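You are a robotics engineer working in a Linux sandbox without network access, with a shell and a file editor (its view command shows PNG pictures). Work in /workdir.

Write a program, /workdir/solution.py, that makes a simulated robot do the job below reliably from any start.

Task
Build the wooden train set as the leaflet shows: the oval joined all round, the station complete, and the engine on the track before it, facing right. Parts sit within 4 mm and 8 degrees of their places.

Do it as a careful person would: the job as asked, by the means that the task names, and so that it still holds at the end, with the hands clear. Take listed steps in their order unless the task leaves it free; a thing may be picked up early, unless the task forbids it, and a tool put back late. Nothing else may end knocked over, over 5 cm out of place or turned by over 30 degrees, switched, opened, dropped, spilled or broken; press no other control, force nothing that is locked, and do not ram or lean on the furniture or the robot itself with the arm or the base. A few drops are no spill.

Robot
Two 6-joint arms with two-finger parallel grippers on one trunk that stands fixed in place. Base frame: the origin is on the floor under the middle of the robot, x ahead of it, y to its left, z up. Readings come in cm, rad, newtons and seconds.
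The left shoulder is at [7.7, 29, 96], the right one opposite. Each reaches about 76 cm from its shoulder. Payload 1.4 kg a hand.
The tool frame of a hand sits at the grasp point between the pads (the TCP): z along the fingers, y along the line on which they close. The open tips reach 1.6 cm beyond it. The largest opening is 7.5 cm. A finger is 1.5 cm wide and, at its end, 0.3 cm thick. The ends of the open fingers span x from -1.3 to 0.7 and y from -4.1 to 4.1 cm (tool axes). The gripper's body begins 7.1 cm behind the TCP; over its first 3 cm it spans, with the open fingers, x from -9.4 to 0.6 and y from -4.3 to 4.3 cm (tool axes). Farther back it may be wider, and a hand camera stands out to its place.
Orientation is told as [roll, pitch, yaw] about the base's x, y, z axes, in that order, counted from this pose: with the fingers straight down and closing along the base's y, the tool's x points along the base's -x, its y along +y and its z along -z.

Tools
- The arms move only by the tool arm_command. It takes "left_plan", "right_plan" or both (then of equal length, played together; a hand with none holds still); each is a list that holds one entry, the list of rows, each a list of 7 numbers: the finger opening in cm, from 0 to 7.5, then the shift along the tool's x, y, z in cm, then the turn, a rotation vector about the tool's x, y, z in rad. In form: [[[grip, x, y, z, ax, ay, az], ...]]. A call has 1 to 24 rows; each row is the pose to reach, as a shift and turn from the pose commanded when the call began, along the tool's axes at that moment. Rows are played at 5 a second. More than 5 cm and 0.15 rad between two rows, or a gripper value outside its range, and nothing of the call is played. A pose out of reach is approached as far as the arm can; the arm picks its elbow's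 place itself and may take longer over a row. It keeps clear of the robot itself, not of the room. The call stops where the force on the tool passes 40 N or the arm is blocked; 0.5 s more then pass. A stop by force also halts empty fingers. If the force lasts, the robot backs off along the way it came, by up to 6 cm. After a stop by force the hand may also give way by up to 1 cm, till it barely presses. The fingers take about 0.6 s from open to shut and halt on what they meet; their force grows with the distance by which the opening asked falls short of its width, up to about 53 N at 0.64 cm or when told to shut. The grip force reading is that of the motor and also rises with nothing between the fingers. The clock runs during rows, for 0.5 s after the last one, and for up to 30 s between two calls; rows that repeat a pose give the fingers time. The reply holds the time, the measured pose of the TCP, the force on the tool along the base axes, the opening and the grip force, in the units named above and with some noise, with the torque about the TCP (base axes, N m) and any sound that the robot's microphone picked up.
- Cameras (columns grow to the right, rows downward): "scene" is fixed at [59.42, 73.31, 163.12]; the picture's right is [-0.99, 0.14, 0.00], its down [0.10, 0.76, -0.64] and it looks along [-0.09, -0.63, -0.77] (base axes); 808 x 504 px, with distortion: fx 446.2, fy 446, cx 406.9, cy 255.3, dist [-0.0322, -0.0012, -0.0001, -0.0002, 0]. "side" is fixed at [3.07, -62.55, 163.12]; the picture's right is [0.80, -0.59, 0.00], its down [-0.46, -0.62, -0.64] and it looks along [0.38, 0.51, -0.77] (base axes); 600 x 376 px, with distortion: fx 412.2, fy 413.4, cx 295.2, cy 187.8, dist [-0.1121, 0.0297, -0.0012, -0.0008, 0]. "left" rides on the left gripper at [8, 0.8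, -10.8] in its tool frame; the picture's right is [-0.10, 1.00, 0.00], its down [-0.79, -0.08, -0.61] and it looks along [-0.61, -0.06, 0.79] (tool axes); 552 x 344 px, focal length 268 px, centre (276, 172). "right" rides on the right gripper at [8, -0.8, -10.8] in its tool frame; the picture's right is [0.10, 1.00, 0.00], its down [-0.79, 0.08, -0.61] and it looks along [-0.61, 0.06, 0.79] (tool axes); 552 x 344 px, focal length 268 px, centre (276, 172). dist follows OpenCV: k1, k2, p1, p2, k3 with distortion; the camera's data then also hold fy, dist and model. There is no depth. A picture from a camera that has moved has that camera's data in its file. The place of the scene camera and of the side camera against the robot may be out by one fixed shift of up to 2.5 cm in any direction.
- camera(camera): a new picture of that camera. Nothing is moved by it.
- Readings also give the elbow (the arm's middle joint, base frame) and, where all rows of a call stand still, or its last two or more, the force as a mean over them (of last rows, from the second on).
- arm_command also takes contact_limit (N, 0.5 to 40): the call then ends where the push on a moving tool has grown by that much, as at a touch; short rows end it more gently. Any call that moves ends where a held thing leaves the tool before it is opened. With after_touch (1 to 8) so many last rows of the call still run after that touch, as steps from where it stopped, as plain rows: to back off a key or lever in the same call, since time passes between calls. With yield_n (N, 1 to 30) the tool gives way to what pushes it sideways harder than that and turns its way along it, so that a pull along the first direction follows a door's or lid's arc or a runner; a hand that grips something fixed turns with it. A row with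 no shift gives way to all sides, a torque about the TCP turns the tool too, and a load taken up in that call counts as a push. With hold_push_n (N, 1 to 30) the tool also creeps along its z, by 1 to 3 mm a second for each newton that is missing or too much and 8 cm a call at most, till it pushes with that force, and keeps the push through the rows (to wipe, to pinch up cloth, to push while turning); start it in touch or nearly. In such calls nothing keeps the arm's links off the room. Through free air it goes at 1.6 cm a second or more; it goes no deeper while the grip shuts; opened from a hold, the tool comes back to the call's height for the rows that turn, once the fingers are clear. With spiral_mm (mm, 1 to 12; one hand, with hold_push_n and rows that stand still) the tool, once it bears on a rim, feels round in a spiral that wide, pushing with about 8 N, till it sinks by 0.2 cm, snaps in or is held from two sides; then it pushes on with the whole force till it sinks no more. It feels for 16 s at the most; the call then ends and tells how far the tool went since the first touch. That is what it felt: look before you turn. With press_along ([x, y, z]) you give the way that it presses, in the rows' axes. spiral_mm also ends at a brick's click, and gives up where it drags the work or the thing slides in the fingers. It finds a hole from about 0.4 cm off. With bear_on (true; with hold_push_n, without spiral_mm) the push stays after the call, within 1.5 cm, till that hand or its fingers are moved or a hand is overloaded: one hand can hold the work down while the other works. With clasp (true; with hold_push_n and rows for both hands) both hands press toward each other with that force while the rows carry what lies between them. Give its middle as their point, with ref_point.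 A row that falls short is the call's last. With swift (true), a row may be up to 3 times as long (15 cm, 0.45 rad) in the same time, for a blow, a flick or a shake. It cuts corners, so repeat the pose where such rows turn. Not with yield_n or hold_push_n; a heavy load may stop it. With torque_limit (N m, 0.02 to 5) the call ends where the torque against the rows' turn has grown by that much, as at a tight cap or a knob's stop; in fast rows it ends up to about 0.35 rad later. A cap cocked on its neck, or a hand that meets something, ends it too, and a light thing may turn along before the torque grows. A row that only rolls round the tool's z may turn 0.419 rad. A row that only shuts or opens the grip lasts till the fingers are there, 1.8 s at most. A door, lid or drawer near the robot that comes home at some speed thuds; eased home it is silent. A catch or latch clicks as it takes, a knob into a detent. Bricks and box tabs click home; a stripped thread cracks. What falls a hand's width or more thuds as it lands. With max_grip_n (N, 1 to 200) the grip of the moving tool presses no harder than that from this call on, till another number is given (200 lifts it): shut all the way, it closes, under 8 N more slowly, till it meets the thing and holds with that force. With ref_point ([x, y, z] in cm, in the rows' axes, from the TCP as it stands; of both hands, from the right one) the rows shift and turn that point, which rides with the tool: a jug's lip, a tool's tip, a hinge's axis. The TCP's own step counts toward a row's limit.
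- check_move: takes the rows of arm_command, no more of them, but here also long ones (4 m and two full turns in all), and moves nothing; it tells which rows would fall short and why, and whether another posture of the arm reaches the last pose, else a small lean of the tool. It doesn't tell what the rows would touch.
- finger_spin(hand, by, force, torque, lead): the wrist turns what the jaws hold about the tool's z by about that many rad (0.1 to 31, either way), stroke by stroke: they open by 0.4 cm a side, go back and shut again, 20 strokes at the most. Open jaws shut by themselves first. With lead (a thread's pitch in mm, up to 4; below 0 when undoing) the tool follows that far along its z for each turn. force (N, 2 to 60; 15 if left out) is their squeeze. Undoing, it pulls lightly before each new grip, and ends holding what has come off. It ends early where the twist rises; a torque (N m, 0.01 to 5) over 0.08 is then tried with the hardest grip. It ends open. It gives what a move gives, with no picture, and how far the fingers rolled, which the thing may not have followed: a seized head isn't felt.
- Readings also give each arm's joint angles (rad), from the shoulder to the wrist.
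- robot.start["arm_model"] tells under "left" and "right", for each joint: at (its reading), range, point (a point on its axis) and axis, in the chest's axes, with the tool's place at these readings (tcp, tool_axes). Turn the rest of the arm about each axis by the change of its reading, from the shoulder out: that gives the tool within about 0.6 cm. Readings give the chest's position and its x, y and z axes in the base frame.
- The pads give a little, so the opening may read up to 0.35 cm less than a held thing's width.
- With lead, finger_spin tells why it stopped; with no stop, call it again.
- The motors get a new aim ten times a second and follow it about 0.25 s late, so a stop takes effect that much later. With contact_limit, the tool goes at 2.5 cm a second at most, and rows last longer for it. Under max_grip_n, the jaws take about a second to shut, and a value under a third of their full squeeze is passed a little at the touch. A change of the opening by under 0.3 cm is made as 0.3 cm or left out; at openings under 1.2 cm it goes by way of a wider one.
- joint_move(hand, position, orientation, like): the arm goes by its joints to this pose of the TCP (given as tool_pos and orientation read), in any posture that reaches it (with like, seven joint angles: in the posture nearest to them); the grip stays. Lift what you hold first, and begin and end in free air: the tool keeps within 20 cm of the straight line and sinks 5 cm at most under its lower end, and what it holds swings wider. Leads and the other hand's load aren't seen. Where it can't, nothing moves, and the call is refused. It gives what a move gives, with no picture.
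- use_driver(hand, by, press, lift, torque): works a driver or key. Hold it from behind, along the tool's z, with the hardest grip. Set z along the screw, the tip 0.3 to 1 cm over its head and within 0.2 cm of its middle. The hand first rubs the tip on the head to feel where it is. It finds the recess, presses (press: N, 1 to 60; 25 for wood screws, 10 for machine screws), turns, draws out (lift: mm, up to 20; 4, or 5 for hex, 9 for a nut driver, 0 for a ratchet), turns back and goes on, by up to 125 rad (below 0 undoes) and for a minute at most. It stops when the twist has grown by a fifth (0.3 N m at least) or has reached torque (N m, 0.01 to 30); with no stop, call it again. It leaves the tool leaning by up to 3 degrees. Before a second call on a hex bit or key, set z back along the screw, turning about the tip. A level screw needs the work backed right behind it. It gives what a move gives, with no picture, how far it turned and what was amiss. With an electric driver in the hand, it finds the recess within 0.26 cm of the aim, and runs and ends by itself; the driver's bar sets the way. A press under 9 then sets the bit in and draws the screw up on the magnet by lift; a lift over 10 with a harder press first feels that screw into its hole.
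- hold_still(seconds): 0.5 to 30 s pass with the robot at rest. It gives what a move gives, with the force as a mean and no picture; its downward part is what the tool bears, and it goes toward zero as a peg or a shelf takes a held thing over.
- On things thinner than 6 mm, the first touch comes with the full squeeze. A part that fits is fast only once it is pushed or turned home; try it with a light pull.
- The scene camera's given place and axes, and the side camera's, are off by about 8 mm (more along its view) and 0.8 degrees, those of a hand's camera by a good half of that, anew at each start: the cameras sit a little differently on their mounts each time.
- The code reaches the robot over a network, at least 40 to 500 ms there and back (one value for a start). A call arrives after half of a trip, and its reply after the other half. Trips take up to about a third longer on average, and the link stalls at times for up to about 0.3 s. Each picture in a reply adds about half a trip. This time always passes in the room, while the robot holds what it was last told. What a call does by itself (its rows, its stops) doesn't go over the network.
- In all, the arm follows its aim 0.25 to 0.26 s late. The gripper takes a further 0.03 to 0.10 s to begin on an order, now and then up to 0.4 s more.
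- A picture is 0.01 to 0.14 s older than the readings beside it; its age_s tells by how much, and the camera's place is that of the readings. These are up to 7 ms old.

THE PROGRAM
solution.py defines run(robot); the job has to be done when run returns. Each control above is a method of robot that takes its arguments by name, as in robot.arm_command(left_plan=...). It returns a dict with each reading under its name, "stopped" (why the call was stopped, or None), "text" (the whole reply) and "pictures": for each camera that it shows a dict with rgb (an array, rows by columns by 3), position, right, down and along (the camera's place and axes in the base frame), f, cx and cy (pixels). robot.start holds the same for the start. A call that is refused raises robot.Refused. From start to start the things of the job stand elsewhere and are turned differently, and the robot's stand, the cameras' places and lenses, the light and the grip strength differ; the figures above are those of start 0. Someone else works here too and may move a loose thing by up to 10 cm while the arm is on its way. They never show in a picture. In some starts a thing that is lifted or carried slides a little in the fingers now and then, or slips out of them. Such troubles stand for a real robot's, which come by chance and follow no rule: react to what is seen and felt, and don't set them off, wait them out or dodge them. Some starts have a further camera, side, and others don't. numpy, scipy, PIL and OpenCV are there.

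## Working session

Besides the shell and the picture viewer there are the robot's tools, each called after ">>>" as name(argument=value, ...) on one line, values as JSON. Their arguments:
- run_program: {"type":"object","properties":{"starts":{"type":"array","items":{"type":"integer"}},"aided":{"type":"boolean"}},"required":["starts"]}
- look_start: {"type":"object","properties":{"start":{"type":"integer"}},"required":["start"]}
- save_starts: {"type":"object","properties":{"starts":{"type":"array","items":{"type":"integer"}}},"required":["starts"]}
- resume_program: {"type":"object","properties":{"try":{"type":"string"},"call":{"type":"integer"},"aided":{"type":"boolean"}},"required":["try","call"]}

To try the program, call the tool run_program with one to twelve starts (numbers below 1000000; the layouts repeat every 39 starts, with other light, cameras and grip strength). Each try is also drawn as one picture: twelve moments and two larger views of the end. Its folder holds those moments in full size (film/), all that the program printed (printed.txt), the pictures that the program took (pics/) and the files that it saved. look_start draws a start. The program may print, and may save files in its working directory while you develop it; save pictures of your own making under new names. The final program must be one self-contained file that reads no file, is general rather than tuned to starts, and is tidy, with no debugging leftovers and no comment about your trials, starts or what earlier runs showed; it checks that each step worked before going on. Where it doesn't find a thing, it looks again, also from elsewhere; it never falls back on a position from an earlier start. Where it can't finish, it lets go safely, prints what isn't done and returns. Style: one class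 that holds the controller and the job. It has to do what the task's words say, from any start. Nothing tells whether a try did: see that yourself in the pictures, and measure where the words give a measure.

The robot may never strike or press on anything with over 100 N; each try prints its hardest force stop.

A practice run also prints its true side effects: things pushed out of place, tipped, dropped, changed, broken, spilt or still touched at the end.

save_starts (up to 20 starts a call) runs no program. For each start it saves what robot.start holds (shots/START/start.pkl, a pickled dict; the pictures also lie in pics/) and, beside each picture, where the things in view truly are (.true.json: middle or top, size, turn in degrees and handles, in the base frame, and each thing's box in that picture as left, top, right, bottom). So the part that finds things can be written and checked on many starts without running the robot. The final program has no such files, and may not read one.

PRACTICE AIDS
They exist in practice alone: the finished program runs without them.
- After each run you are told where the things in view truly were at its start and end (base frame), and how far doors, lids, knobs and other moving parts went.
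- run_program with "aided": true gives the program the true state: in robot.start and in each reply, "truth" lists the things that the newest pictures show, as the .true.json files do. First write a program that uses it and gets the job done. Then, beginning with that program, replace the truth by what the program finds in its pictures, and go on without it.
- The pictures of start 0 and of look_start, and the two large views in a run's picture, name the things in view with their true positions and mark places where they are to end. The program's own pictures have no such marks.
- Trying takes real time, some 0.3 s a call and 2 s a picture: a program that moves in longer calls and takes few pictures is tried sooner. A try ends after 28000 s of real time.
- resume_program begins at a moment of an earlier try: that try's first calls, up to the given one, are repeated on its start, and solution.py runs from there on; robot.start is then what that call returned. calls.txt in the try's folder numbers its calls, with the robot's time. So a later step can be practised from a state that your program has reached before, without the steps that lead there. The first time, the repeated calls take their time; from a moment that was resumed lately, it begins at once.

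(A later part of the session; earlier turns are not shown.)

View /workdir/m_200.png

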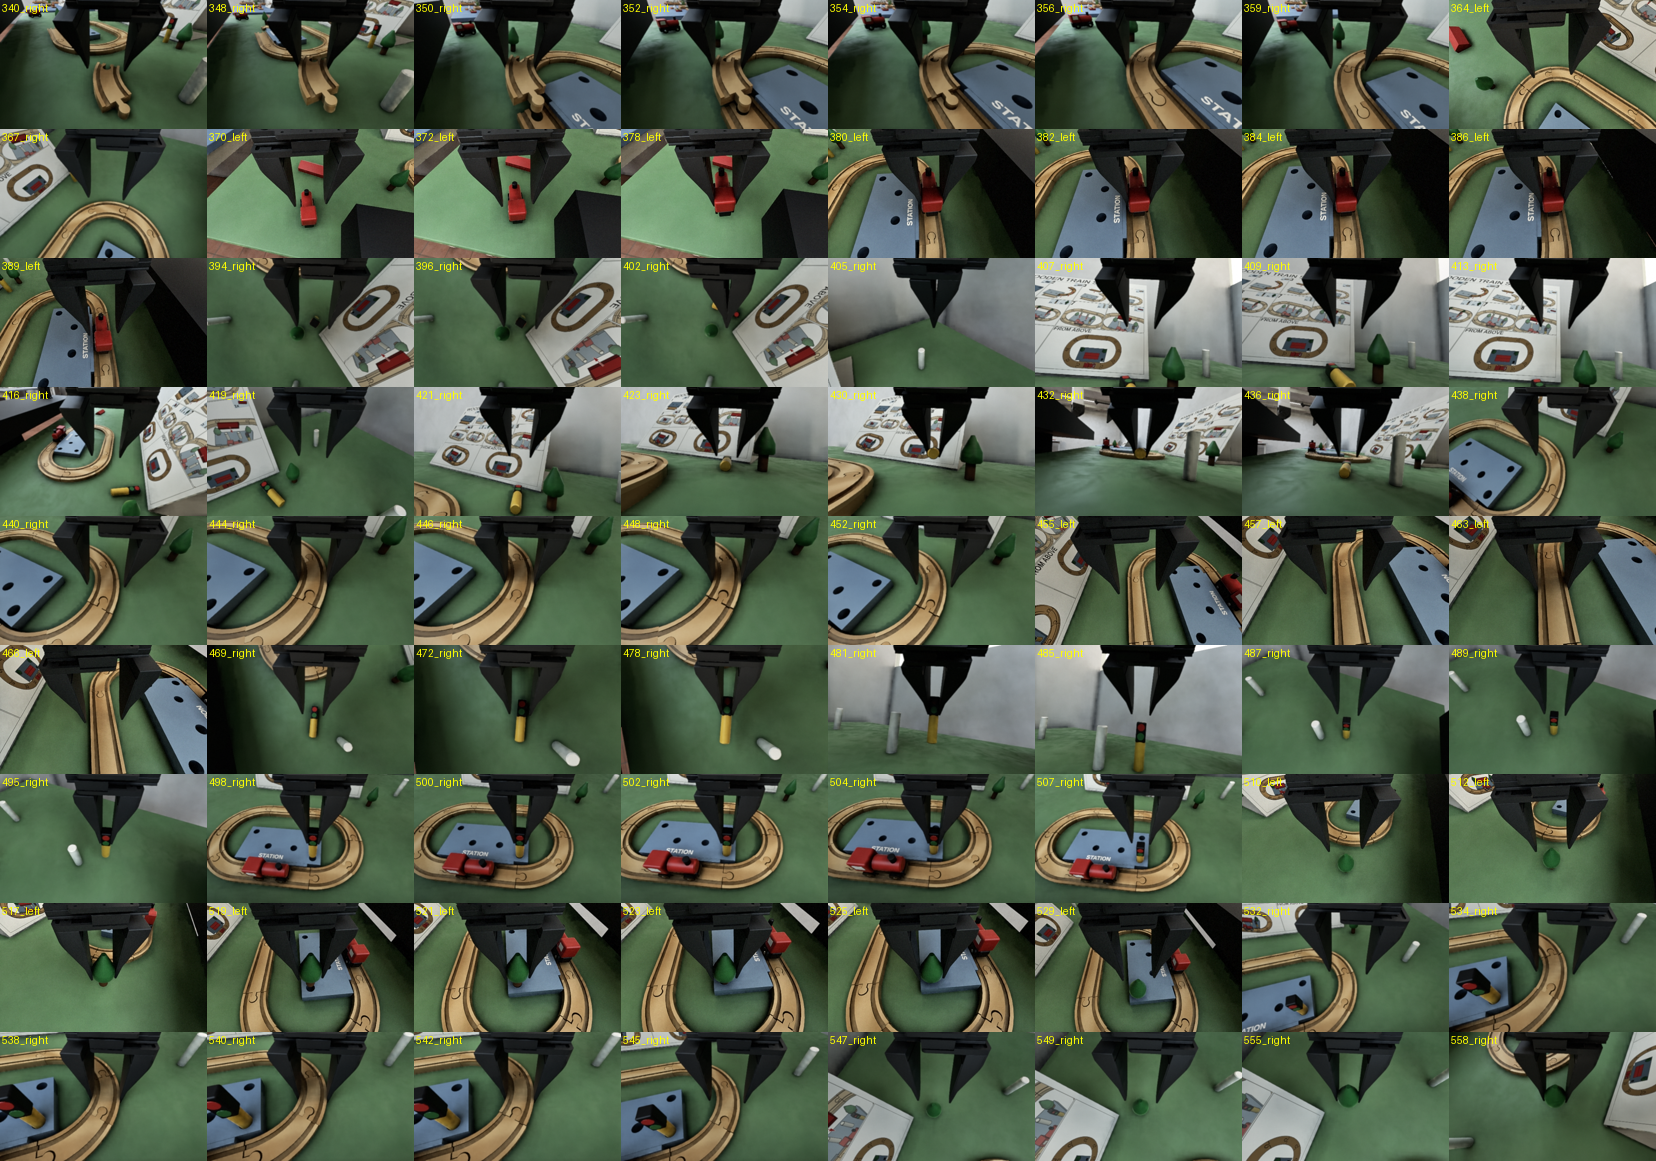

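View /workdir/m_199.png

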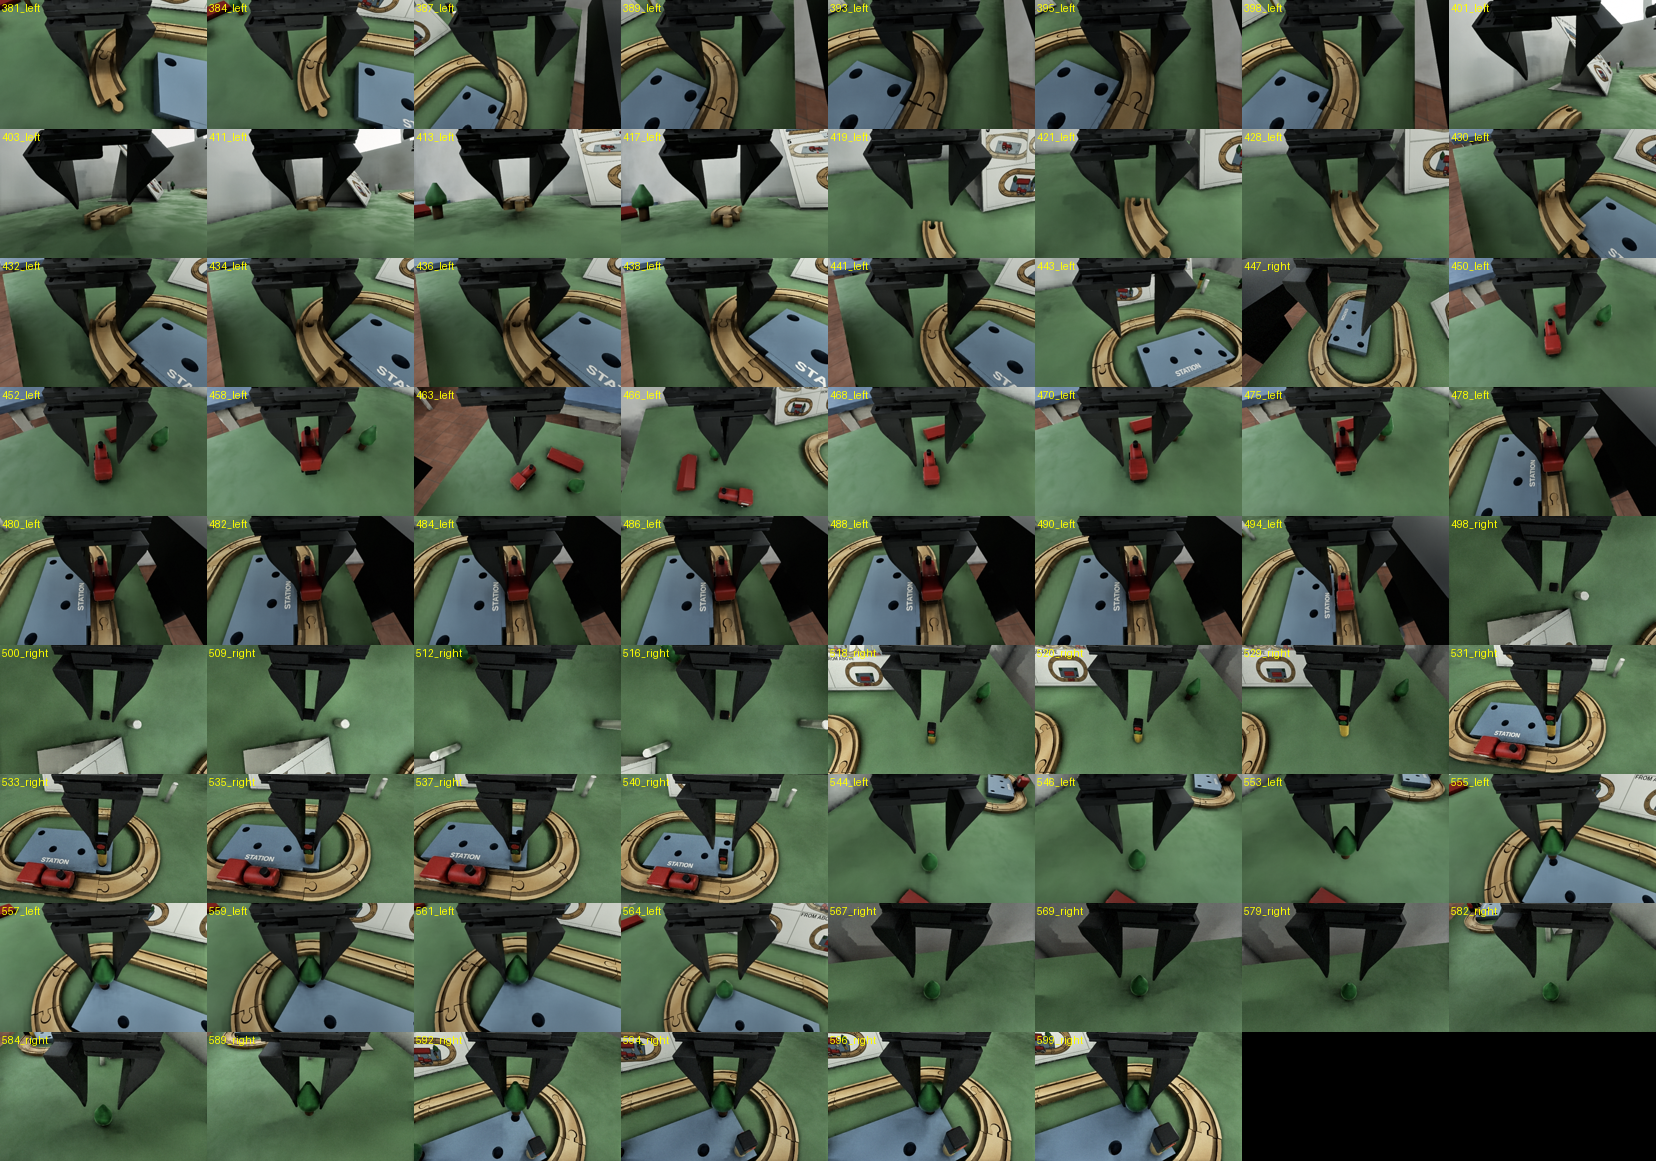

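>>> run_program(starts=[207,208,209,210,211,212,213,214,215,216,217,218])

```text
start 207: the program ran to its end; ended at 655 s after 539 calls; force stops 0; side effects: none; picture: runs/045_start207/film.png
truly, at the start (base frame, cm): toy station middle [42.0, 11.5, 74.9], turned -83.0 degrees; curved track middle [59.4, -3.8, 74.6], turned -116.0 degrees; curved track middle [44.7, -6.6, 74.6], turned 164.0 degrees; curved track middle [33.5, -20.5, 74.6], turned -54.0 degrees; curved track middle [27.9, -2.2, 74.6], turned -95.0 degrees; straight track middle [43.0, -35.5, 74.6], turned 0.0 degrees; curved track middle [46.8, 32.5, 74.6], turned -101.0 degrees; curved track middle [60.6, 44.2, 74.6], turned -147.0 degrees; curved track middle [36.9, 37.8, 74.6], turned 69.0 degrees; curved track middle [30.5, 26.9, 74.6], turned 160.0 degrees; toy engine middle [28.9, 54.9, 76.6], turned -12.0 degrees; roof post middle [50.2, -17.1, 77.0], turned 82.0 degrees; roof post middle [64.6, -37.7, 77.0], turned -91.0 degrees; toy signal middle [59.2, -24.1, 77.5], turned -114.0 degrees; toy tree middle [27.7, 37.9, 77.3], turned -44.0 degrees; toy tree middle [60.6, -14.1, 77.3], turned -7.0 degrees
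truly, at the end (base frame, cm): toy station middle [32.6, 6.2, 74.9], turned -90.0 degrees; curved track middle [28.8, 16.7, 74.6], turned -113.0 degrees; curved track middle [47.2, -4.4, 74.6], turned 68.0 degrees; curved track middle [42.2, -9.8, 74.6], turned 23.0 degrees; curved track middle [34.6, -10.2, 74.6], turned -22.0 degrees; straight track middle [47.9, 7.2, 74.6], turned 91.0 degrees; curved track middle [46.7, 17.6, 74.6], turned 113.0 degrees; curved track middle [33.7, 22.3, 74.6], turned -157.0 degrees; curved track middle [29.1, -5.2, 74.6], turned -67.0 degrees; curved track middle [41.1, 22.6, 74.6], turned 157.0 degrees; toy engine middle [27.8, 6.2, 77.6], turned -89.0 degrees; roof post middle [33.8, 9.2, 77.5], turned -52.0 degrees; roof post middle [33.8, 3.1, 77.5], turned -23.0 degrees; toy signal middle [31.9, -1.4, 78.0], turned -90.0 degrees; toy tree middle [37.7, 13.7, 77.8], turned 170.0 degrees; toy tree middle [37.8, -1.2, 77.8], turned -54.0 degrees
The train set is built.

start 208: the program ran to its end; ended at 901 s after 677 calls; force stops 0; side effects: none; picture: runs/045_start208/film.png
truly, at the start (base frame, cm): toy station middle [46.5, 11.7, 74.9], turned 22.0 degrees; curved track middle [76.1, -12.1, 74.6], turned 126.0 degrees; curved track middle [49.2, -8.7, 74.6], turned 139.0 degrees; curved track middle [47.3, -20.1, 74.6], turned 170.0 degrees; curved track middle [36.9, -5.9, 74.6], turned -84.0 degrees; straight track middle [41.9, -32.8, 74.6], turned -1.0 degrees; curved track middle [63.6, 21.0, 74.6], turned 113.0 degrees; curved track middle [49.4, 31.8, 74.6], turned 52.0 degrees; curved track middle [55.4, 45.9, 74.6], turned 74.0 degrees; curved track middle [33.0, 31.4,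 74.6], turned -91.0 degrees; toy engine middle [37.5, 55.3, 76.6], turned -111.0 degrees; roof post middle [36.5, -14.9, 77.0], turned -25.0 degrees; roof post middle [30.8, -24.0, 77.0], turned 47.0 degrees; toy signal middle [66.4, -26.7, 77.5], turned -82.0 degrees; toy tree middle [65.4, 56.2, 77.3], turned -167.0 degrees; toy tree middle [64.5, -33.5, 77.3], turned 66.0 degrees
truly, at the end (base frame, cm): toy station middle [35.4, 6.2, 74.9], turned -90.0 degrees; curved track middle [31.3, 16.7, 74.6], turned -112.0 degrees; curved track middle [44.9, -9.7, 74.6], turned 23.0 degrees; curved track middle [49.9, -4.1, 74.6], turned 67.0 degrees; curved track middle [37.5, -10.1, 74.6], turned -22.0 degrees; straight track middle [50.8, 7.3, 74.6], turned 90.0 degrees; curved track middle [36.4, 22.3, 74.6], turned -157.0 degrees; curved track middle [49.4, 17.6, 74.6], turned 113.0 degrees; curved track middle [43.9, 22.8, 74.6], turned 157.0 degrees; curved track middle [31.9, -5.1, 74.6], turned -67.0 degrees; toy engine middle [30.6, 6.4, 77.6], turned -89.0 degrees; roof post middle [36.6, 9.2, 77.5], turned -27.0 degrees; toy signal middle [34.6, -1.3, 78.0], turned -89.0 degrees; toy tree middle [40.6, -1.2, 77.8], turned 111.0 degrees; toy tree middle [40.6, 13.7, 77.8], turned 163.0 degrees; station roof middle [36.5, 6.3, 81.0], turned 90.0 degrees
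Setback: the curve is not where it was expected
The train set is built.

start 209: the program ran to its end; ended at 742 s after 581 calls; force stops 0; side effects: none; picture: runs/045_start209/film.png
truly, at the start (base frame, cm): toy station middle [43.6, 3.8, 74.9], turned 65.0 degrees; curved track middle [60.4, -23.4, 74.6], turned 151.0 degrees; curved track middle [46.0, -23.3, 74.6], turned 97.0 degrees; curved track middle [37.3, -24.4, 74.6], turned -90.0 degrees; curved track middle [29.3, -25.7, 74.6], turned -78.0 degrees; straight track middle [31.2, -49.1, 74.6], turned -84.0 degrees; curved track middle [57.9, 18.6, 74.6], turned 94.0 degrees; curved track middle [49.2, 26.0, 74.6], turned -95.0 degrees; curved track middle [39.0, 29.0, 74.6], turned 77.0 degrees; curved track middle [29.0, 32.9, 74.6], turned -73.0 degrees; toy engine middle [39.3, 54.5, 76.6], turned 95.0 degrees; roof post middle [53.9, -10.9, 77.0], turned -48.0 degrees; roof post middle [41.7, -43.3, 77.0], turned 53.0 degrees; toy signal middle [41.4, -37.2, 77.5], turned -95.0 degrees; toy tree middle [49.4, 37.6, 77.3], turned 116.0 degrees; toy tree middle [36.8, -15.1, 77.3], turned -28.0 degrees
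truly, at the end (base frame, cm): toy station middle [32.3, 1.7, 74.9], turned -89.0 degrees; curved track middle [33.0, 17.8, 74.6], turned -157.0 degrees; curved track middle [41.9, -14.4, 74.6], turned 24.0 degrees; curved track middle [34.4, -14.7, 74.6], turned -22.0 degrees; curved track middle [46.9, -8.6, 74.6], turned 69.0 degrees; straight track middle [47.5, 2.7, 74.6], turned 91.0 degrees; curved track middle [28.1, 12.2, 74.6], turned -110.0 degrees; curved track middle [28.9, -9.8, 74.6], turned -67.0 degrees; curved track middle [46.2, 13.3, 74.6], turned 113.0 degrees; curved track middle [40.6, 18.2, 74.6], turned 159.0 degrees; toy engine middle [27.5, 1.7, 77.6], turned -89.0 degrees; roof post middle [33.6, -1.3, 77.5], turned 22.0 degrees; toy signal middle [31.6, -5.8, 78.0], turned -89.0 degrees; toy tree middle [37.4, 9.3, 77.8], turned -136.0 degrees; toy tree middle [37.6, -5.8, 77.8], turned -20.0 degrees; station roof middle [33.5, 1.7, 81.0], turned 92.0 degrees
Setback: the right arm was stopped: stopped in row 6 (right hand): the held thing left the tool; the commanded pose is now the measured one
The train set is built.

start 210: the program ran to its end; ended at 809 s after 590 calls; force stops 0; side effects: none; picture: runs/045_start210/film.png
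truly, at the start (base frame, cm): toy station middle [33.5, -0.7, 74.9], turned -119.0 degrees; curved track middle [53.0, -26.8, 74.6], turned 95.0 degrees; curved track middle [43.5, -25.5, 74.6], turned 102.0 degrees; curved track middle [35.5, -25.2, 74.6], turned 90.0 degrees; curved track middle [24.6, -25.1, 74.6], turned -59.0 degrees; straight track middle [32.3, -41.1, 74.6], turned -101.0 degrees; curved track middle [57.3, 27.9, 74.6], turned -88.0 degrees; curved track middle [48.3, 22.7, 74.6], turned -84.0 degrees; curved track middle [39.7, 20.6, 74.6], turned -78.0 degrees; curved track middle [24.1, 32.7, 74.6], turned -73.0 degrees; toy engine middle [24.6, 45.9, 76.6], turned 85.0 degrees; roof post middle [51.7, -46.4, 77.0], turned 145.0 degrees; roof post middle [48.2, -36.2, 77.0], turned 69.0 degrees; toy signal middle [54.1, -36.2, 77.5], turned -75.0 degrees; toy tree middle [52.2, 40.6, 77.3], turned -115.0 degrees; toy tree middle [66.0, -36.6, 77.3], turned 160.0 degrees
truly, at the end (base frame, cm): toy station middle [31.8, -5.9, 74.9], turned -90.0 degrees; curved track middle [33.8, -22.4, 74.6], turned -22.0 degrees; curved track middle [41.3, -22.0, 74.6], turned 23.0 degrees; curved track middle [28.2, -17.3, 74.6], turned -67.0 degrees; curved track middle [27.9, 4.7, 74.6], turned -113.0 degrees; straight track middle [47.1, -4.9, 74.6], turned 90.0 degrees; curved track middle [45.8, 5.5, 74.6], turned 113.0 degrees; curved track middle [40.3, 10.6, 74.6], turned 158.0 degrees; curved track middle [46.4, -16.3, 74.6], turned 68.0 degrees; curved track middle [32.8, 10.2, 74.6], turned -157.0 degrees; toy engine middle [27.1, -5.9, 77.5], turned -90.0 degrees; roof post middle [33.0, -2.9, 77.5], turned 112.0 degrees; toy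 signal middle [30.9, -13.5, 78.0], turned -89.0 degrees; toy tree middle [36.9, 1.6, 77.8], turned 170.0 degrees; toy tree middle [36.9, -13.5, 77.8], turned -12.0 degrees; station roof middle [33.0, -6.0, 81.0], turned 89.0 degrees
Setback: the curve is not where it was expected
Setback: the right arm was stopped: stopped in row 1 (right hand): the held thing left the tool; the commanded pose is now the measured one
The train set is built.

start 211: the program ran to its end; ended at 2365 s after 1166 calls; force stops 0; side effects: none; picture: runs/045_start211/film.png
truly, at the start (base frame, cm): toy station middle [41.6, 1.3, 74.9], turned -40.0 degrees; curved track middle [74.1, -32.5, 74.6], turned 21.0 degrees; curved track middle [58.9, -22.8, 74.6], turned -85.0 degrees; curved track middle [47.8, -30.9, 74.6], turned 52.0 degrees; curved track middle [37.4, -26.8, 74.6], turned -97.0 degrees; straight track middle [41.0, -48.0, 74.6], turned -27.0 degrees; curved track middle [63.9, 39.9, 74.6], turned 152.0 degrees; curved track middle [43.3, 19.8, 74.6], turned -80.0 degrees; curved track middle [50.8, 37.4, 74.6], turned 79.0 degrees; curved track middle [40.9, 33.0, 74.6], turned -108.0 degrees; toy engine middle [33.9, 58.0, 76.6], turned -18.0 degrees; roof post middle [50.1, -12.6, 77.0], turned 35.0 degrees; roof post middle [55.2, -39.3, 77.0], turned -161.0 degrees; toy signal middle [66.7, -23.7, 77.5], turned -67.0 degrees; toy tree middle [42.1, 46.5, 77.3], turned 47.0 degrees; toy tree middle [72.8, -40.6, 77.3], turned -83.0 degrees
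truly, at the end (base frame, cm): toy station middle [35.1, 6.1, 74.9], turned -90.0 degrees; curved track middle [43.8, 22.5, 74.6], turned 158.0 degrees; curved track middle [49.6, -4.4, 74.6], turned 67.0 degrees; curved track middle [45.4, -40.9, 74.6], turned 49.0 degrees; curved track middle [36.9, -10.3, 74.6], turned -22.0 degrees; straight track middle [50.5, 6.9, 74.6], turned 90.0 degrees; curved track middle [49.2, 17.5, 74.6], turned 113.0 degrees; curved track middle [44.5, -10.0, 74.6], turned 23.0 degrees; curved track middle [31.5, -5.3, 74.6], turned -68.0 degrees; curved track middle [39.7, 29.2, 74.6], turned -126.0 degrees; toy engine middle [33.9, 58.0, 76.6], turned -18.0 degrees; roof post middle [50.1, -12.6, 77.0], turned 35.0 degrees; roof post middle [55.2, -39.3, 77.0], turned -161.0 degrees; toy signal middle [66.7, -23.7, 77.5], turned -67.0 degrees; toy tree middle [42.1, 46.5, 77.3], turned 47.0 degrees; toy tree middle [72.8, -40.6, 77.3], turned -83.0 degrees
Setback: the curve is not where it was expected
Setback: the right arm was stopped: stopped in row 6 (right hand): the held thing left the tool; the commanded pose is now the measured one
Setback: the left arm was stopped: stopped in row 8 (left hand): the held thing left the tool; the commanded pose is now the measured one
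Setback: the left arm was stopped: stopped in row 4 (left hand): the held thing left the tool; the commanded pose is now the measured one
Setback: the curve is not to be found
Setback: the curve is not to be found
Setback: the curve is not to be found
Setback: the curve is not to be found
Setback: the curve is not to be found
Setback: the curve is not to be found
Setback: the curve is not to be found
Setback: the curve is not to be found
Not in place: curve, curve, engine, signal, tree, tree, post, post, roof

start 212: the program ran to its end; ended at 1019 s after 661 calls; force stops 0; side effects: none; picture: runs/045_start212/film.png
truly, at the start (base frame, cm): toy station middle [44.4, 9.1, 74.9], turned 4.0 degrees; curved track middle [64.7, -16.3, 74.6], turned -14.0 degrees; curved track middle [52.9, -18.3, 74.6], turned -83.0 degrees; curved track middle [41.7, -8.1, 74.6], turned -94.0 degrees; curved track middle [33.3, -5.5, 74.6], turned -66.0 degrees; straight track middle [45.4, -31.0, 74.6], turned -21.0 degrees; curved track middle [62.6, 31.7, 74.6], turned -47.0 degrees; curved track middle [51.9, 43.2, 74.6], turned -95.0 degrees; curved track middle [38.5, 46.4, 74.6], turned 78.0 degrees; curved track middle [37.8, 32.9, 74.6], turned -138.0 degrees; toy engine middle [35.0, 56.9, 76.6], turned -28.0 degrees; roof post middle [63.3, 9.9, 77.0], turned 117.0 degrees; roof post middle [36.1, -38.5, 77.0], turned -156.0 degrees; toy signal middle [63.5, -22.0, 77.5], turned -89.0 degrees; toy tree middle [62.3, 48.7, 77.3], turned -113.0 degrees; toy tree middle [69.8, -32.0, 77.3], turned -30.0 degrees
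truly, at the end (base frame, cm): toy station middle [35.1, 5.6, 74.9], turned -89.0 degrees; curved track middle [31.1, 16.2, 74.6], turned -112.0 degrees; curved track middle [37.3, -10.7, 74.6], turned -22.0 degrees; curved track middle [36.0, 21.7, 74.6], turned -157.0 degrees; curved track middle [43.4, 22.1, 74.6], turned 159.0 degrees; straight track middle [50.4, 6.6, 74.6], turned 91.0 degrees; curved track middle [49.0, 17.2, 74.6], turned 114.0 degrees; curved track middle [49.6, -4.7, 74.6], turned 69.0 degrees; curved track middle [31.6, -5.8, 74.6], turned -67.0 degrees; curved track middle [44.8, -10.3, 74.6], turned 24.0 degrees; toy engine middle [30.2, 5.6, 77.6], turned -89.0 degrees; roof post middle [36.3, 2.7, 77.5], turned 136.0 degrees; roof post middle [36.2, 8.7, 77.5], turned -55.0 degrees; toy signal middle [34.3, -1.9, 78.0], turned -89.0 degrees; toy tree middle [40.2, 13.2, 77.8], turned 49.0 degrees; toy tree middle [40.3, -1.8, 77.8], turned -24.0 degrees
Setback: the roof does not go into its seat
The train set is built.

start 213: the program ran to its end; ended at 575 s after 460 calls; force stops 0; side effects: none; picture: runs/045_start213/film.png
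truly, at the start (base frame, cm): toy station middle [39.1, -2.5, 74.9], turned 46.0 degrees; curved track middle [59.5, -31.6, 74.6], turned -159.0 degrees; curved track middle [48.1, -28.4, 74.6], turned 74.0 degrees; curved track middle [38.2, -32.0, 74.6], turned -98.0 degrees; curved track middle [25.9, -27.4, 74.6], turned -84.0 degrees; straight track middle [37.5, -45.1, 74.6], turned -7.0 degrees; curved track middle [59.0, 18.6, 74.6], turned -86.0 degrees; curved track middle [46.6, 24.3, 74.6], turned -55.0 degrees; curved track middle [36.9, 24.2, 74.6], turned 83.0 degrees; curved track middle [27.3, 31.9, 74.6], turned -93.0 degrees; toy engine middle [26.9, 40.8, 76.6], turned -2.0 degrees; roof post middle [48.6, -46.6, 77.0], turned 169.0 degrees; roof post middle [53.3, -49.2, 77.0], turned -61.0 degrees; toy signal middle [46.8, -38.3, 77.5], turned -64.0 degrees; toy tree middle [28.5, 51.2, 77.3], turned 163.0 degrees; toy tree middle [54.7, -6.4, 77.3], turned 119.0 degrees
truly, at the end (base frame, cm): toy station middle [32.2, -4.5, 74.9], turned -90.0 degrees; curved track middle [28.2, 6.0, 74.6], turned -112.0 degrees; curved track middle [34.4, -21.0, 74.6], turned -21.0 degrees; curved track middle [28.7, -15.9, 74.6], turned -67.0 degrees; curved track middle [41.8, -20.6, 74.6], turned 23.0 degrees; straight track middle [47.6, -3.5, 74.6], turned 91.0 degrees; curved track middle [40.7, 11.9, 74.6], turned 157.0 degrees; curved track middle [33.2, 11.6, 74.6], turned -156.0 degrees; curved track middle [46.8, -15.0, 74.6], turned 68.0 degrees; curved track middle [46.3, 7.0, 74.6], turned 113.0 degrees; toy engine middle [27.4, -4.7, 77.6], turned -89.0 degrees; roof post middle [33.4, -1.6, 77.5], turned -108.0 degrees; roof post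 middle [33.4, -7.6, 77.5], turned 54.0 degrees; toy signal middle [31.4, -12.1, 78.0], turned -90.0 degrees; toy tree middle [37.3, 3.0, 77.8], turned -149.0 degrees; toy tree middle [37.4, -12.0, 77.8], turned 66.0 degrees
The train set is built.

start 214: the program ran to its end; ended at 643 s after 524 calls; force stops 0; side effects: none; picture: runs/045_start214/film.png
truly, at the start (base frame, cm): toy station middle [49.6, -0.5, 74.9], turned 51.0 degrees; curved track middle [68.9, -24.5, 74.6], turned 154.0 degrees; curved track middle [54.7, -17.7, 74.6], turned -9.0 degrees; curved track middle [44.3, -23.1, 74.6], turned 92.0 degrees; curved track middle [30.9, -23.5, 74.6], turned -94.0 degrees; straight track middle [36.6, -42.9, 74.6], turned -17.0 degrees; curved track middle [57.0, 44.9, 74.6], turned -96.0 degrees; curved track middle [52.1, 25.6, 74.6], turned 114.0 degrees; curved track middle [43.4, 25.9, 74.6], turned 96.0 degrees; curved track middle [31.9, 24.2, 74.6], turned -73.0 degrees; toy engine middle [34.3, 38.7, 76.6], turned -118.0 degrees; roof post middle [32.5, -6.2, 77.0], turned 6.0 degrees; roof post middle [61.9, -42.0, 77.0], turned -17.0 degrees; toy signal middle [51.4, -41.6, 77.5], turned -117.0 degrees; toy tree middle [57.3, 15.9, 77.3], turned -27.0 degrees; toy tree middle [57.1, -42.4, 77.3], turned -114.0 degrees
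truly, at the end (base frame, cm): toy station middle [34.9, -5.6, 74.9], turned -91.0 degrees; curved track middle [31.2, 5.0, 74.6], turned -113.0 degrees; curved track middle [44.1, -21.7, 74.6], turned 21.0 degrees; curved track middle [36.6, -22.0, 74.6], turned -23.0 degrees; curved track middle [31.2, -17.0, 74.6], turned -68.0 degrees; straight track middle [50.2, -4.9, 74.6], turned 89.0 degrees; curved track middle [36.2, 10.6, 74.6], turned -158.0 degrees; curved track middle [43.6, 10.7, 74.6], turned 157.0 degrees; curved track middle [49.0, 5.6, 74.6], turned 112.0 degrees; curved track middle [49.3, -16.4, 74.6], turned 67.0 degrees; toy engine middle [30.1, -5.5, 77.6], turned -91.0 degrees; roof post middle [36.0, -2.7, 77.5], turned -159.0 degrees; roof post middle [36.1, -8.7, 77.5], turned 80.0 degrees; toy signal middle [33.9, -13.2, 78.0], turned -90.0 degrees; toy tree middle [40.0, -13.2, 77.8], turned -47.0 degrees; toy tree middle [40.1, 1.8, 77.8], turned -40.0 degrees
Setback: the curve is not where it was expected
Setback: the post is not where it was expected
The train set is built.

start 215: the program ran to its end; ended at 822 s after 522 calls; force stops 0; side effects: none; picture: runs/045_start215/film.png
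truly, at the start (base frame, cm): toy station middle [44.3, 13.2, 74.9], turned 98.0 degrees; curved track middle [60.7, 1.8, 74.6], turned 79.0 degrees; curved track middle [41.8, -8.5, 74.6], turned 18.0 degrees; curved track middle [46.2, -19.5, 74.6], turned -63.0 degrees; curved track middle [37.2, -21.6, 74.6], turned -99.0 degrees; straight track middle [39.4, -31.0, 74.6], turned 0.0 degrees; curved track middle [61.7, 40.3, 74.6], turned -73.0 degrees; curved track middle [50.5, 39.0, 74.6], turned -70.0 degrees; curved track middle [41.4, 36.1, 74.6], turned 86.0 degrees; curved track middle [31.5, 33.6, 74.6], turned 101.0 degrees; toy engine middle [37.7, 52.3, 76.6], turned 132.0 degrees; roof post middle [54.9, -10.7, 77.0], turned -81.0 degrees; roof post middle [29.7, -37.6, 77.0], turned -134.0 degrees; toy signal middle [63.1, -27.6, 77.5], turned -90.0 degrees; toy tree middle [46.4, 53.8, 77.3], turned -70.0 degrees; toy tree middle [43.7, -42.5, 77.3], turned -10.0 degrees
truly, at the end (base frame, cm): toy station middle [34.9, 6.1, 74.9], turned -90.0 degrees; curved track middle [30.8, 16.7, 74.6], turned -112.0 degrees; curved track middle [36.7, -10.5, 74.6], turned -22.0 degrees; curved track middle [31.3, -5.4, 74.6], turned -67.0 degrees; curved track middle [44.3, -10.1, 74.6], turned 23.0 degrees; straight track middle [50.2, 6.8, 74.6], turned 90.0 degrees; curved track middle [36.0, 22.1, 74.6], turned -159.0 degrees; curved track middle [43.5, 22.3, 74.6], turned 157.0 degrees; curved track middle [49.1, 17.3, 74.6], turned 112.0 degrees; curved track middle [49.3, -4.5, 74.6], turned 68.0 degrees; toy engine middle [30.2, 6.2, 77.5], turned -90.0 degrees; roof post middle [36.0, 9.1, 77.5], turned -31.0 degrees; toy signal middle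 [34.1, -1.4, 78.0], turned -89.0 degrees; toy tree middle [40.1, 13.6, 77.8], turned -100.0 degrees; toy tree middle [40.0, -1.4, 77.8], turned -83.0 degrees; station roof middle [36.1, 6.0, 81.0], turned -90.0 degrees
The train set is built.

start 216: the program ran to its end; ended at 455 s after 360 calls; force stops 0; side effects: none; picture: runs/045_start216/film.png
truly, at the start (base frame, cm): toy station middle [31.1, 9.4, 74.9], turned 177.0 degrees; curved track middle [59.3, -22.0, 74.6], turned -87.0 degrees; curved track middle [43.0, -10.1, 74.6], turned 78.0 degrees; curved track middle [36.0, -22.7, 74.6], turned -92.0 degrees; curved track middle [28.2, -6.3, 74.6], turned -109.0 degrees; straight track middle [30.8, -33.2, 74.6], turned -7.0 degrees; curved track middle [51.9, 19.3, 74.6], turned -85.0 degrees; curved track middle [43.1, 27.6, 74.6], turned -81.0 degrees; curved track middle [33.8, 32.1, 74.6], turned 105.0 degrees; curved track middle [24.6, 33.3, 74.6], turned -97.0 degrees; toy engine middle [28.3, 50.2, 76.6], turned 15.0 degrees; roof post middle [64.2, -6.6, 77.0], turned -143.0 degrees; roof post middle [43.9, -18.2, 77.0], turned 139.0 degrees; toy signal middle [47.5, -19.8, 77.5], turned -70.0 degrees; toy tree middle [43.2, 56.1, 77.3], turned 114.0 degrees; toy tree middle [55.6, -2.6, 77.3], turned -77.0 degrees
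truly, at the end (base frame, cm): toy station middle [31.1, -3.8, 74.9], turned -89.0 degrees; curved track middle [45.6, -14.2, 74.6], turned 68.0 degrees; curved track middle [27.6, -15.2, 74.6], turned -67.0 degrees; curved track middle [33.2, -20.1, 74.6], turned -22.0 degrees; curved track middle [40.7, -19.7, 74.6], turned 23.0 degrees; straight track middle [46.4, -2.6, 74.6], turned 91.0 degrees; curved track middle [32.1, 12.2, 74.6], turned -158.0 degrees; curved track middle [39.5, 12.7, 74.6], turned 158.0 degrees; curved track middle [45.1, 7.8, 74.6], turned 114.0 degrees; curved track middle [27.2, 6.4, 75.8], turned -115.0 degrees; toy engine middle [28.3, 50.2, 76.6], turned 15.0 degrees; roof post middle [64.2, -6.6, 77.0], turned -143.0 degrees; roof post middle [36.7, -27.9, 77.0], turned -32.0 degrees; toy signal middle [47.4, -24.1, 77.5], turned -61.0 degrees; toy tree middle [43.2, 56.1, 77.3], turned 114.0 degrees; toy tree middle [55.6, -2.6, 77.3], turned -77.0 degrees
Setback: the curve is not where it was expected
Setback: the curve cannot be put aside
Setback: the curve cannot be put aside
Setback: the curve cannot be put aside
Setback: the curve cannot be put aside
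Setback: the curve cannot be put aside
Setback: the curve cannot be put aside
Setback: the curve cannot be put aside
Setback: the curve cannot be put aside
Not in place: engine, signal, tree, tree, post, post, roof

start 217: the program ran to its end; ended at 848 s after 638 calls; force stops 0; side effects: none; picture: runs/045_start217/film.png
truly, at the start (base frame, cm): toy station middle [47.0, 6.2, 74.9], turned -17.0 degrees; curved track middle [66.2, -12.9, 74.6], turned 86.0 degrees; curved track middle [58.4, -15.1, 74.6], turned 79.0 degrees; curved track middle [46.6, -25.4, 74.6], turned -95.0 degrees; curved track middle [42.4, -12.1, 74.6], turned -74.0 degrees; straight track middle [55.5, -38.6, 74.6], turned 99.0 degrees; curved track middle [60.8, 43.5, 74.6], turned -6.0 degrees; curved track middle [57.4, 27.3, 74.6], turned -84.0 degrees; curved track middle [48.1, 27.0, 74.6], turned -70.0 degrees; curved track middle [37.1, 25.4, 74.6], turned -86.0 degrees; toy engine middle [47.1, 56.9, 76.6], turned 92.0 degrees; roof post middle [73.6, -15.3, 77.0], turned -158.0 degrees; roof post middle [49.3, -13.8, 77.0], turned 173.0 degrees; toy signal middle [61.2, -37.1, 77.5], turned -106.0 degrees; toy tree middle [40.9, 45.1, 77.3], turned 122.0 degrees; toy tree middle [63.1, -44.8, 77.3], turned 71.0 degrees
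truly, at the end (base frame, cm): toy station middle [39.5, -5.8, 74.9], turned -90.0 degrees; curved track middle [35.4, 4.6, 74.6], turned -113.0 degrees; curved track middle [41.5, -22.2, 74.6], turned -22.0 degrees; curved track middle [35.8, -17.3, 74.6], turned -68.0 degrees; curved track middle [49.0, -21.7, 74.6], turned 23.0 degrees; straight track middle [54.8, -5.0, 74.6], turned 90.0 degrees; curved track middle [40.5, 10.2, 74.6], turned -157.0 degrees; curved track middle [53.5, 5.7, 74.6], turned 113.0 degrees; curved track middle [48.0, 10.7, 74.6], turned 158.0 degrees; curved track middle [54.0, -16.3, 74.6], turned 68.0 degrees; toy engine middle [34.8, -5.7, 77.5], turned -90.0 degrees; roof post middle [40.7, -8.8, 77.5], turned 5.0 degrees; roof post middle [40.7, -2.8, 77.5], turned -28.0 degrees; toy signal middle [38.7, -13.3, 78.0], turned -89.0 degrees; toy tree middle [44.7, 1.8, 77.8], turned 36.0 degrees; toy tree middle [44.7, -13.3, 77.8], turned 81.0 degrees
Setback: the right arm was stopped: stopped in row 5 (right hand): the held thing left the tool; the commanded pose is now the measured one
Setback: the right arm was stopped: stopped in row 5 (right hand): the held thing left the tool; the commanded pose is now the measured one
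Setback: the fingers do not get round the roof
The train set is built.

start 218: the program ran to its end; ended at 742 s after 551 calls; force stops 0; side effects: none; picture: runs/045_start218/film.png
truly, at the start (base frame, cm): toy station middle [36.4, 16.8, 74.9], turned -36.0 degrees; curved track middle [49.4, -20.0, 74.6], turned 118.0 degrees; curved track middle [35.5, -5.2, 74.6], turned 0.0 degrees; curved track middle [34.6, -18.2, 74.6], turned 93.0 degrees; curved track middle [23.3, -19.6, 74.6], turned -111.0 degrees; straight track middle [27.9, -29.7, 74.6], turned 1.0 degrees; curved track middle [62.4, 35.3, 74.6], turned -113.0 degrees; curved track middle [47.6, 43.8, 74.6], turned 44.0 degrees; curved track middle [35.6, 42.8, 74.6], turned 103.0 degrees; curved track middle [25.4, 42.8, 74.6], turned -117.0 degrees; toy engine middle [27.2, 60.2, 76.6], turned -13.0 degrees; roof post middle [48.6, -32.0, 77.0], turned 73.0 degrees; roof post middle [49.6, -8.9, 77.0], turned 7.0 degrees; toy signal middle [57.8, -21.8, 77.5], turned -69.0 degrees; toy tree middle [48.4, 59.5, 77.3], turned -16.0 degrees; toy tree middle [46.6, -42.9, 77.3], turned 52.0 degrees
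truly, at the end (base frame, cm): toy station middle [30.8, 3.7, 74.9], turned -91.0 degrees; curved track middle [40.0, -12.6, 74.6], turned 21.0 degrees; curved track middle [27.0, -7.6, 74.6], turned -68.0 degrees; curved track middle [32.5, -12.8, 74.6], turned -23.0 degrees; curved track middle [27.1, 14.2, 74.6], turned -114.0 degrees; straight track middle [46.2, 4.4, 74.6], turned 89.0 degrees; curved track middle [32.3, 19.7, 74.6], turned -158.0 degrees; curved track middle [39.7, 20.0, 74.6], turned 157.0 degrees; curved track middle [45.1, -7.1, 74.6], turned 67.0 degrees; curved track middle [45.1, 14.9, 74.6], turned 112.0 degrees; toy engine middle [26.0, 3.6, 77.6], turned -91.0 degrees; roof post middle [32.0, 6.7, 77.5], turned -42.0 degrees; roof post middle [32.0, 0.6, 77.5], turned -28.0 degrees; toy signal middle [29.8, -3.9, 78.0], turned -91.0 degrees; toy tree middle [35.8, -3.9, 77.8], turned -81.0 degrees; toy tree middle [36.0, 11.0, 77.8], turned 132.0 degrees
Setback: the curve is not where it was expected
The train set is built.
```

```bash
cd /workdir; ls; cat build.py; wc -l src/* 2>/dev/null
```

```text
D.npy
__pycache__
an1.py
an10.py
an2.py
an3.py
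an4.py
an5.py
an6.py
an7.py
an8.py
an9.py
build.py
c0.pkl
c1.pkl
cl.py
col.py
col2.pkl
core.py
dev
dims.py
dv.py
ed.py
final_v1.py
fing.pkl
kin.py
kin2.py
lc.py
lg.sh
lint.py
lv.py
lw.py
lz.py
m044.txt
m_199.png
m_200.png
m_a.png
m_b.png
m_c.png
m_d.png
meas.py
miss0.pkl
miss1.pkl
mont.py
obs.pkl
obs.py
p1.py
p2.py
p3.py
pics
rect.py
replay.py
resume.txt
runs
shape.py
shots
side.py
solution.py
src
src_v1
src_v2
src_v3
src_v4
src_v5
src_v6
src_v7
start0
t1.py
t10.py
t11.py
t12.py
t13.py
t14.py
t15.py
t16.py
t17.py
t18.py
t19.py
t2.py
t20.py
t21.py
t22.py
t23.py
t24.py
t25.py
t26.py
t27.py
t28.py
t29.py
t3.py
t30.py
t31.py
t32.py
t33.py
t34.py
t35.py
t36.py
t37.py
t38.py
t39.py
t4.py
t40.py
t41.py
t42.py
t43.py
t44.py
t45.py
t46.py
t47.py
t48.py
t49.py
t5.py
t50.py
t51.py
t52.py
t53.py
t54.py
t55.py
t56.py
t6.py
t7.py
t8.py
t9.py
tr.py
tr.sh
v
import glob,sys,re
src=''.join(open(f).read() for f in sorted(glob.glob('/workdir/src/*.py')))
open('/workdir/core.py','w').write(src)
if len(sys.argv)>1:
    if sys.argv[1]=='final': open('/workdir/solution.py','w').write(''.join(l for l in src.splitlines(True) if not l.rstrip().endswith('# dev')))
    else: open('/workdir/solution.py','w').write(src+'\n\n'+'\n\n'.join(open(f'/workdir/dev/{n}.py').read() for n in sys.argv[1:]))
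    90 src/10_head.py
   120 src/20_arm.py
   273 src/30_models.py
   374 src/40_vision.py
    71 src/45_leaflet.py
   484 src/50_class.py
   775 src/60_work.py
  2187 total
```

View /workdir/runs/045_start211/film.png

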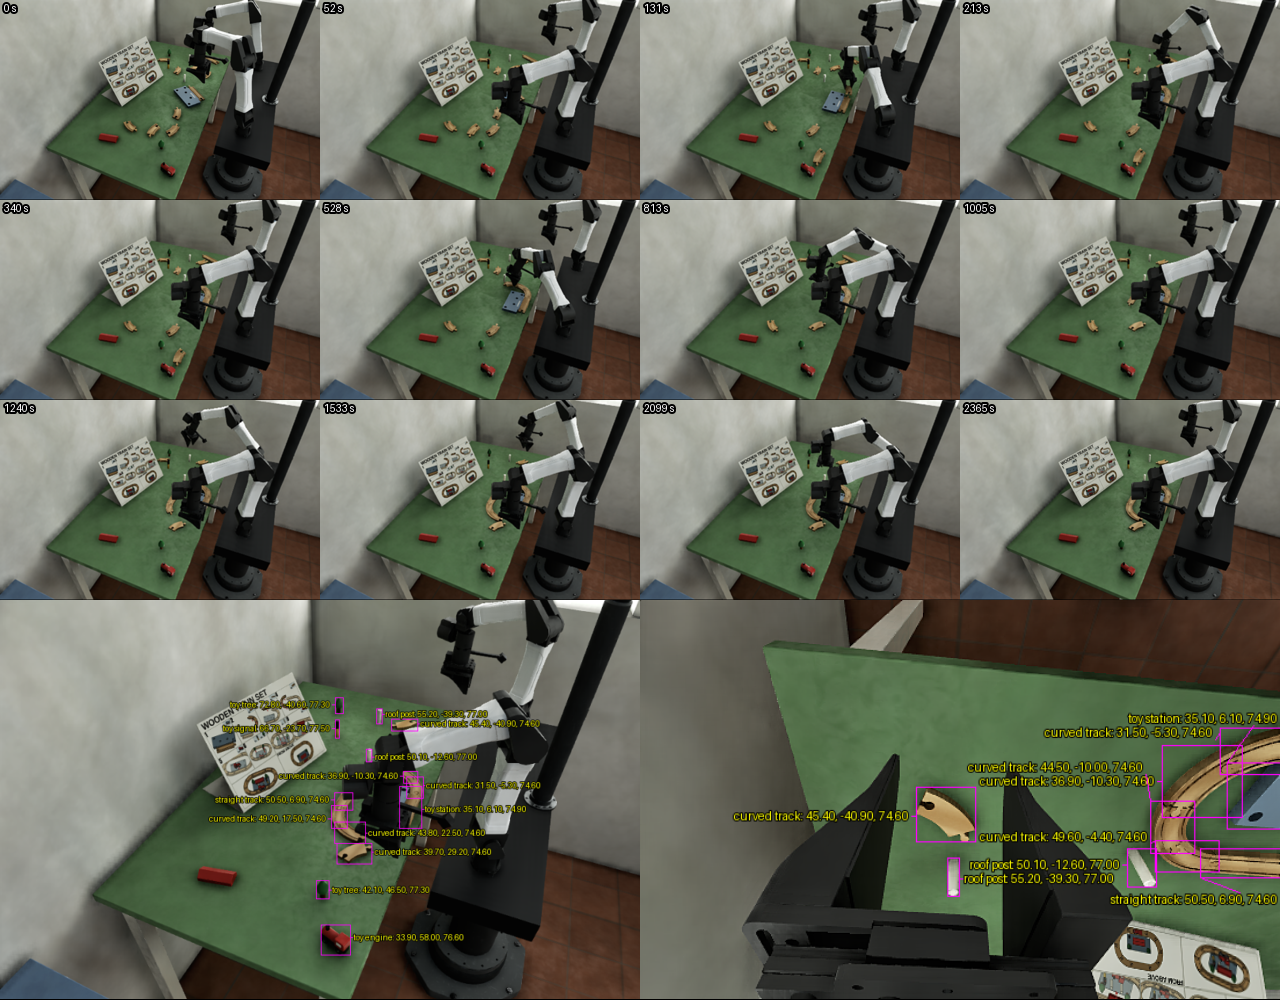

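```bash
cd /workdir; cat src/10_head.py
```

```text
"""Builds the wooden train set as its leaflet shows it.

The hand cameras fit models of the parts to the edges in their pictures. One Kalman filter holds
the places of all parts together with the errors of both arms and camera mounts, so every picture
also calibrates the robot. Each part is steered into its seat by sight and checked afterwards.

Lengths are in cm, angles in rad. The world frame is the base frame with z = 0 on the table top.
Poses are 4 x 4 matrices. A twist is a turn about the origin of a pose and a shift, in world axes.
"""
from collections import Counter
from itertools import product
from types import SimpleNamespace as Record

import cv2
import numpy as np
from scipy.linalg import block_diag
from scipy.spatial import ConvexHull
from scipy.spatial.transform import Rotation

PI = np.pi


# ------------------------------------------------------------------------------------------ poses

def turn(axis, angle):
    """The pose that is turned about axis 0, 1 or 2; an array of angles gives an array of poses."""
    angle = np.asarray(angle, float)
    i, j = (axis + 1) % 3, (axis + 2) % 3
    pose = np.tile(np.eye(4), angle.shape + (1, 1))
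    pose[..., i, i] = pose[..., j, j] = np.cos(angle)
    pose[..., j, i] = np.sin(angle)
    pose[..., i, j] = -np.sin(angle)
    return pose


def shift(x=0.0, y=0.0, z=0.0):
    vector = np.stack(np.broadcast_arrays(x, y, z), -1)
    pose = np.tile(np.eye(4), vector.shape[:-1] + (1, 1))
    pose[..., :3, 3] = vector
    return pose


def flat(x, y, yaw):
    return shift(x, y) @ turn(2, yaw)


def yaw_of(pose):
    return np.arctan2(pose[..., 1, 0], pose[..., 0, 0])


def wrap(angle, period=2 * PI):
    return (angle + period / 2) % period - period / 2


def inverse(pose):
    return np.linalg.inv(pose)


def carry(pose, points):
    """Points given in the frame of a pose (or of each of many poses), in the frame outside."""
    return np.asarray(points) @ np.swapaxes(pose[..., :3, :3], -1, -2) + pose[..., None, :3, 3]


def nudge(pose, twist):
    moved = pose.copy()
    moved[:3, :3] = Rotation.from_rotvec(twist[:3]).as_matrix() @ pose[:3, :3]
    moved[:3, 3] += twist[3:]
    return moved


def twist_to(goal, pose):
    spin = Rotation.from_matrix(goal[:3, :3] @ pose[:3, :3].T).as_rotvec()
    return np.r_[spin, goal[:3, 3] - pose[:3, 3]]


def twists_about(axes, pivots, origin):
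    """The twists at an origin (as columns) of unit turns about axes through pivots."""
    return np.vstack([axes.T, np.cross(axes, origin - pivots).T])


def frame_twists(pose, origin):
    """The twists at an origin of unit turns about and shifts along the axes of a pose."""
    axes = pose[:3, :3]
    return np.hstack([twists_about(axes.T, pose[:3, 3], origin), np.vstack([0 * axes, axes])])


def variances(*sigmas):
    return np.diag(np.hstack(sigmas) ** 2)
```

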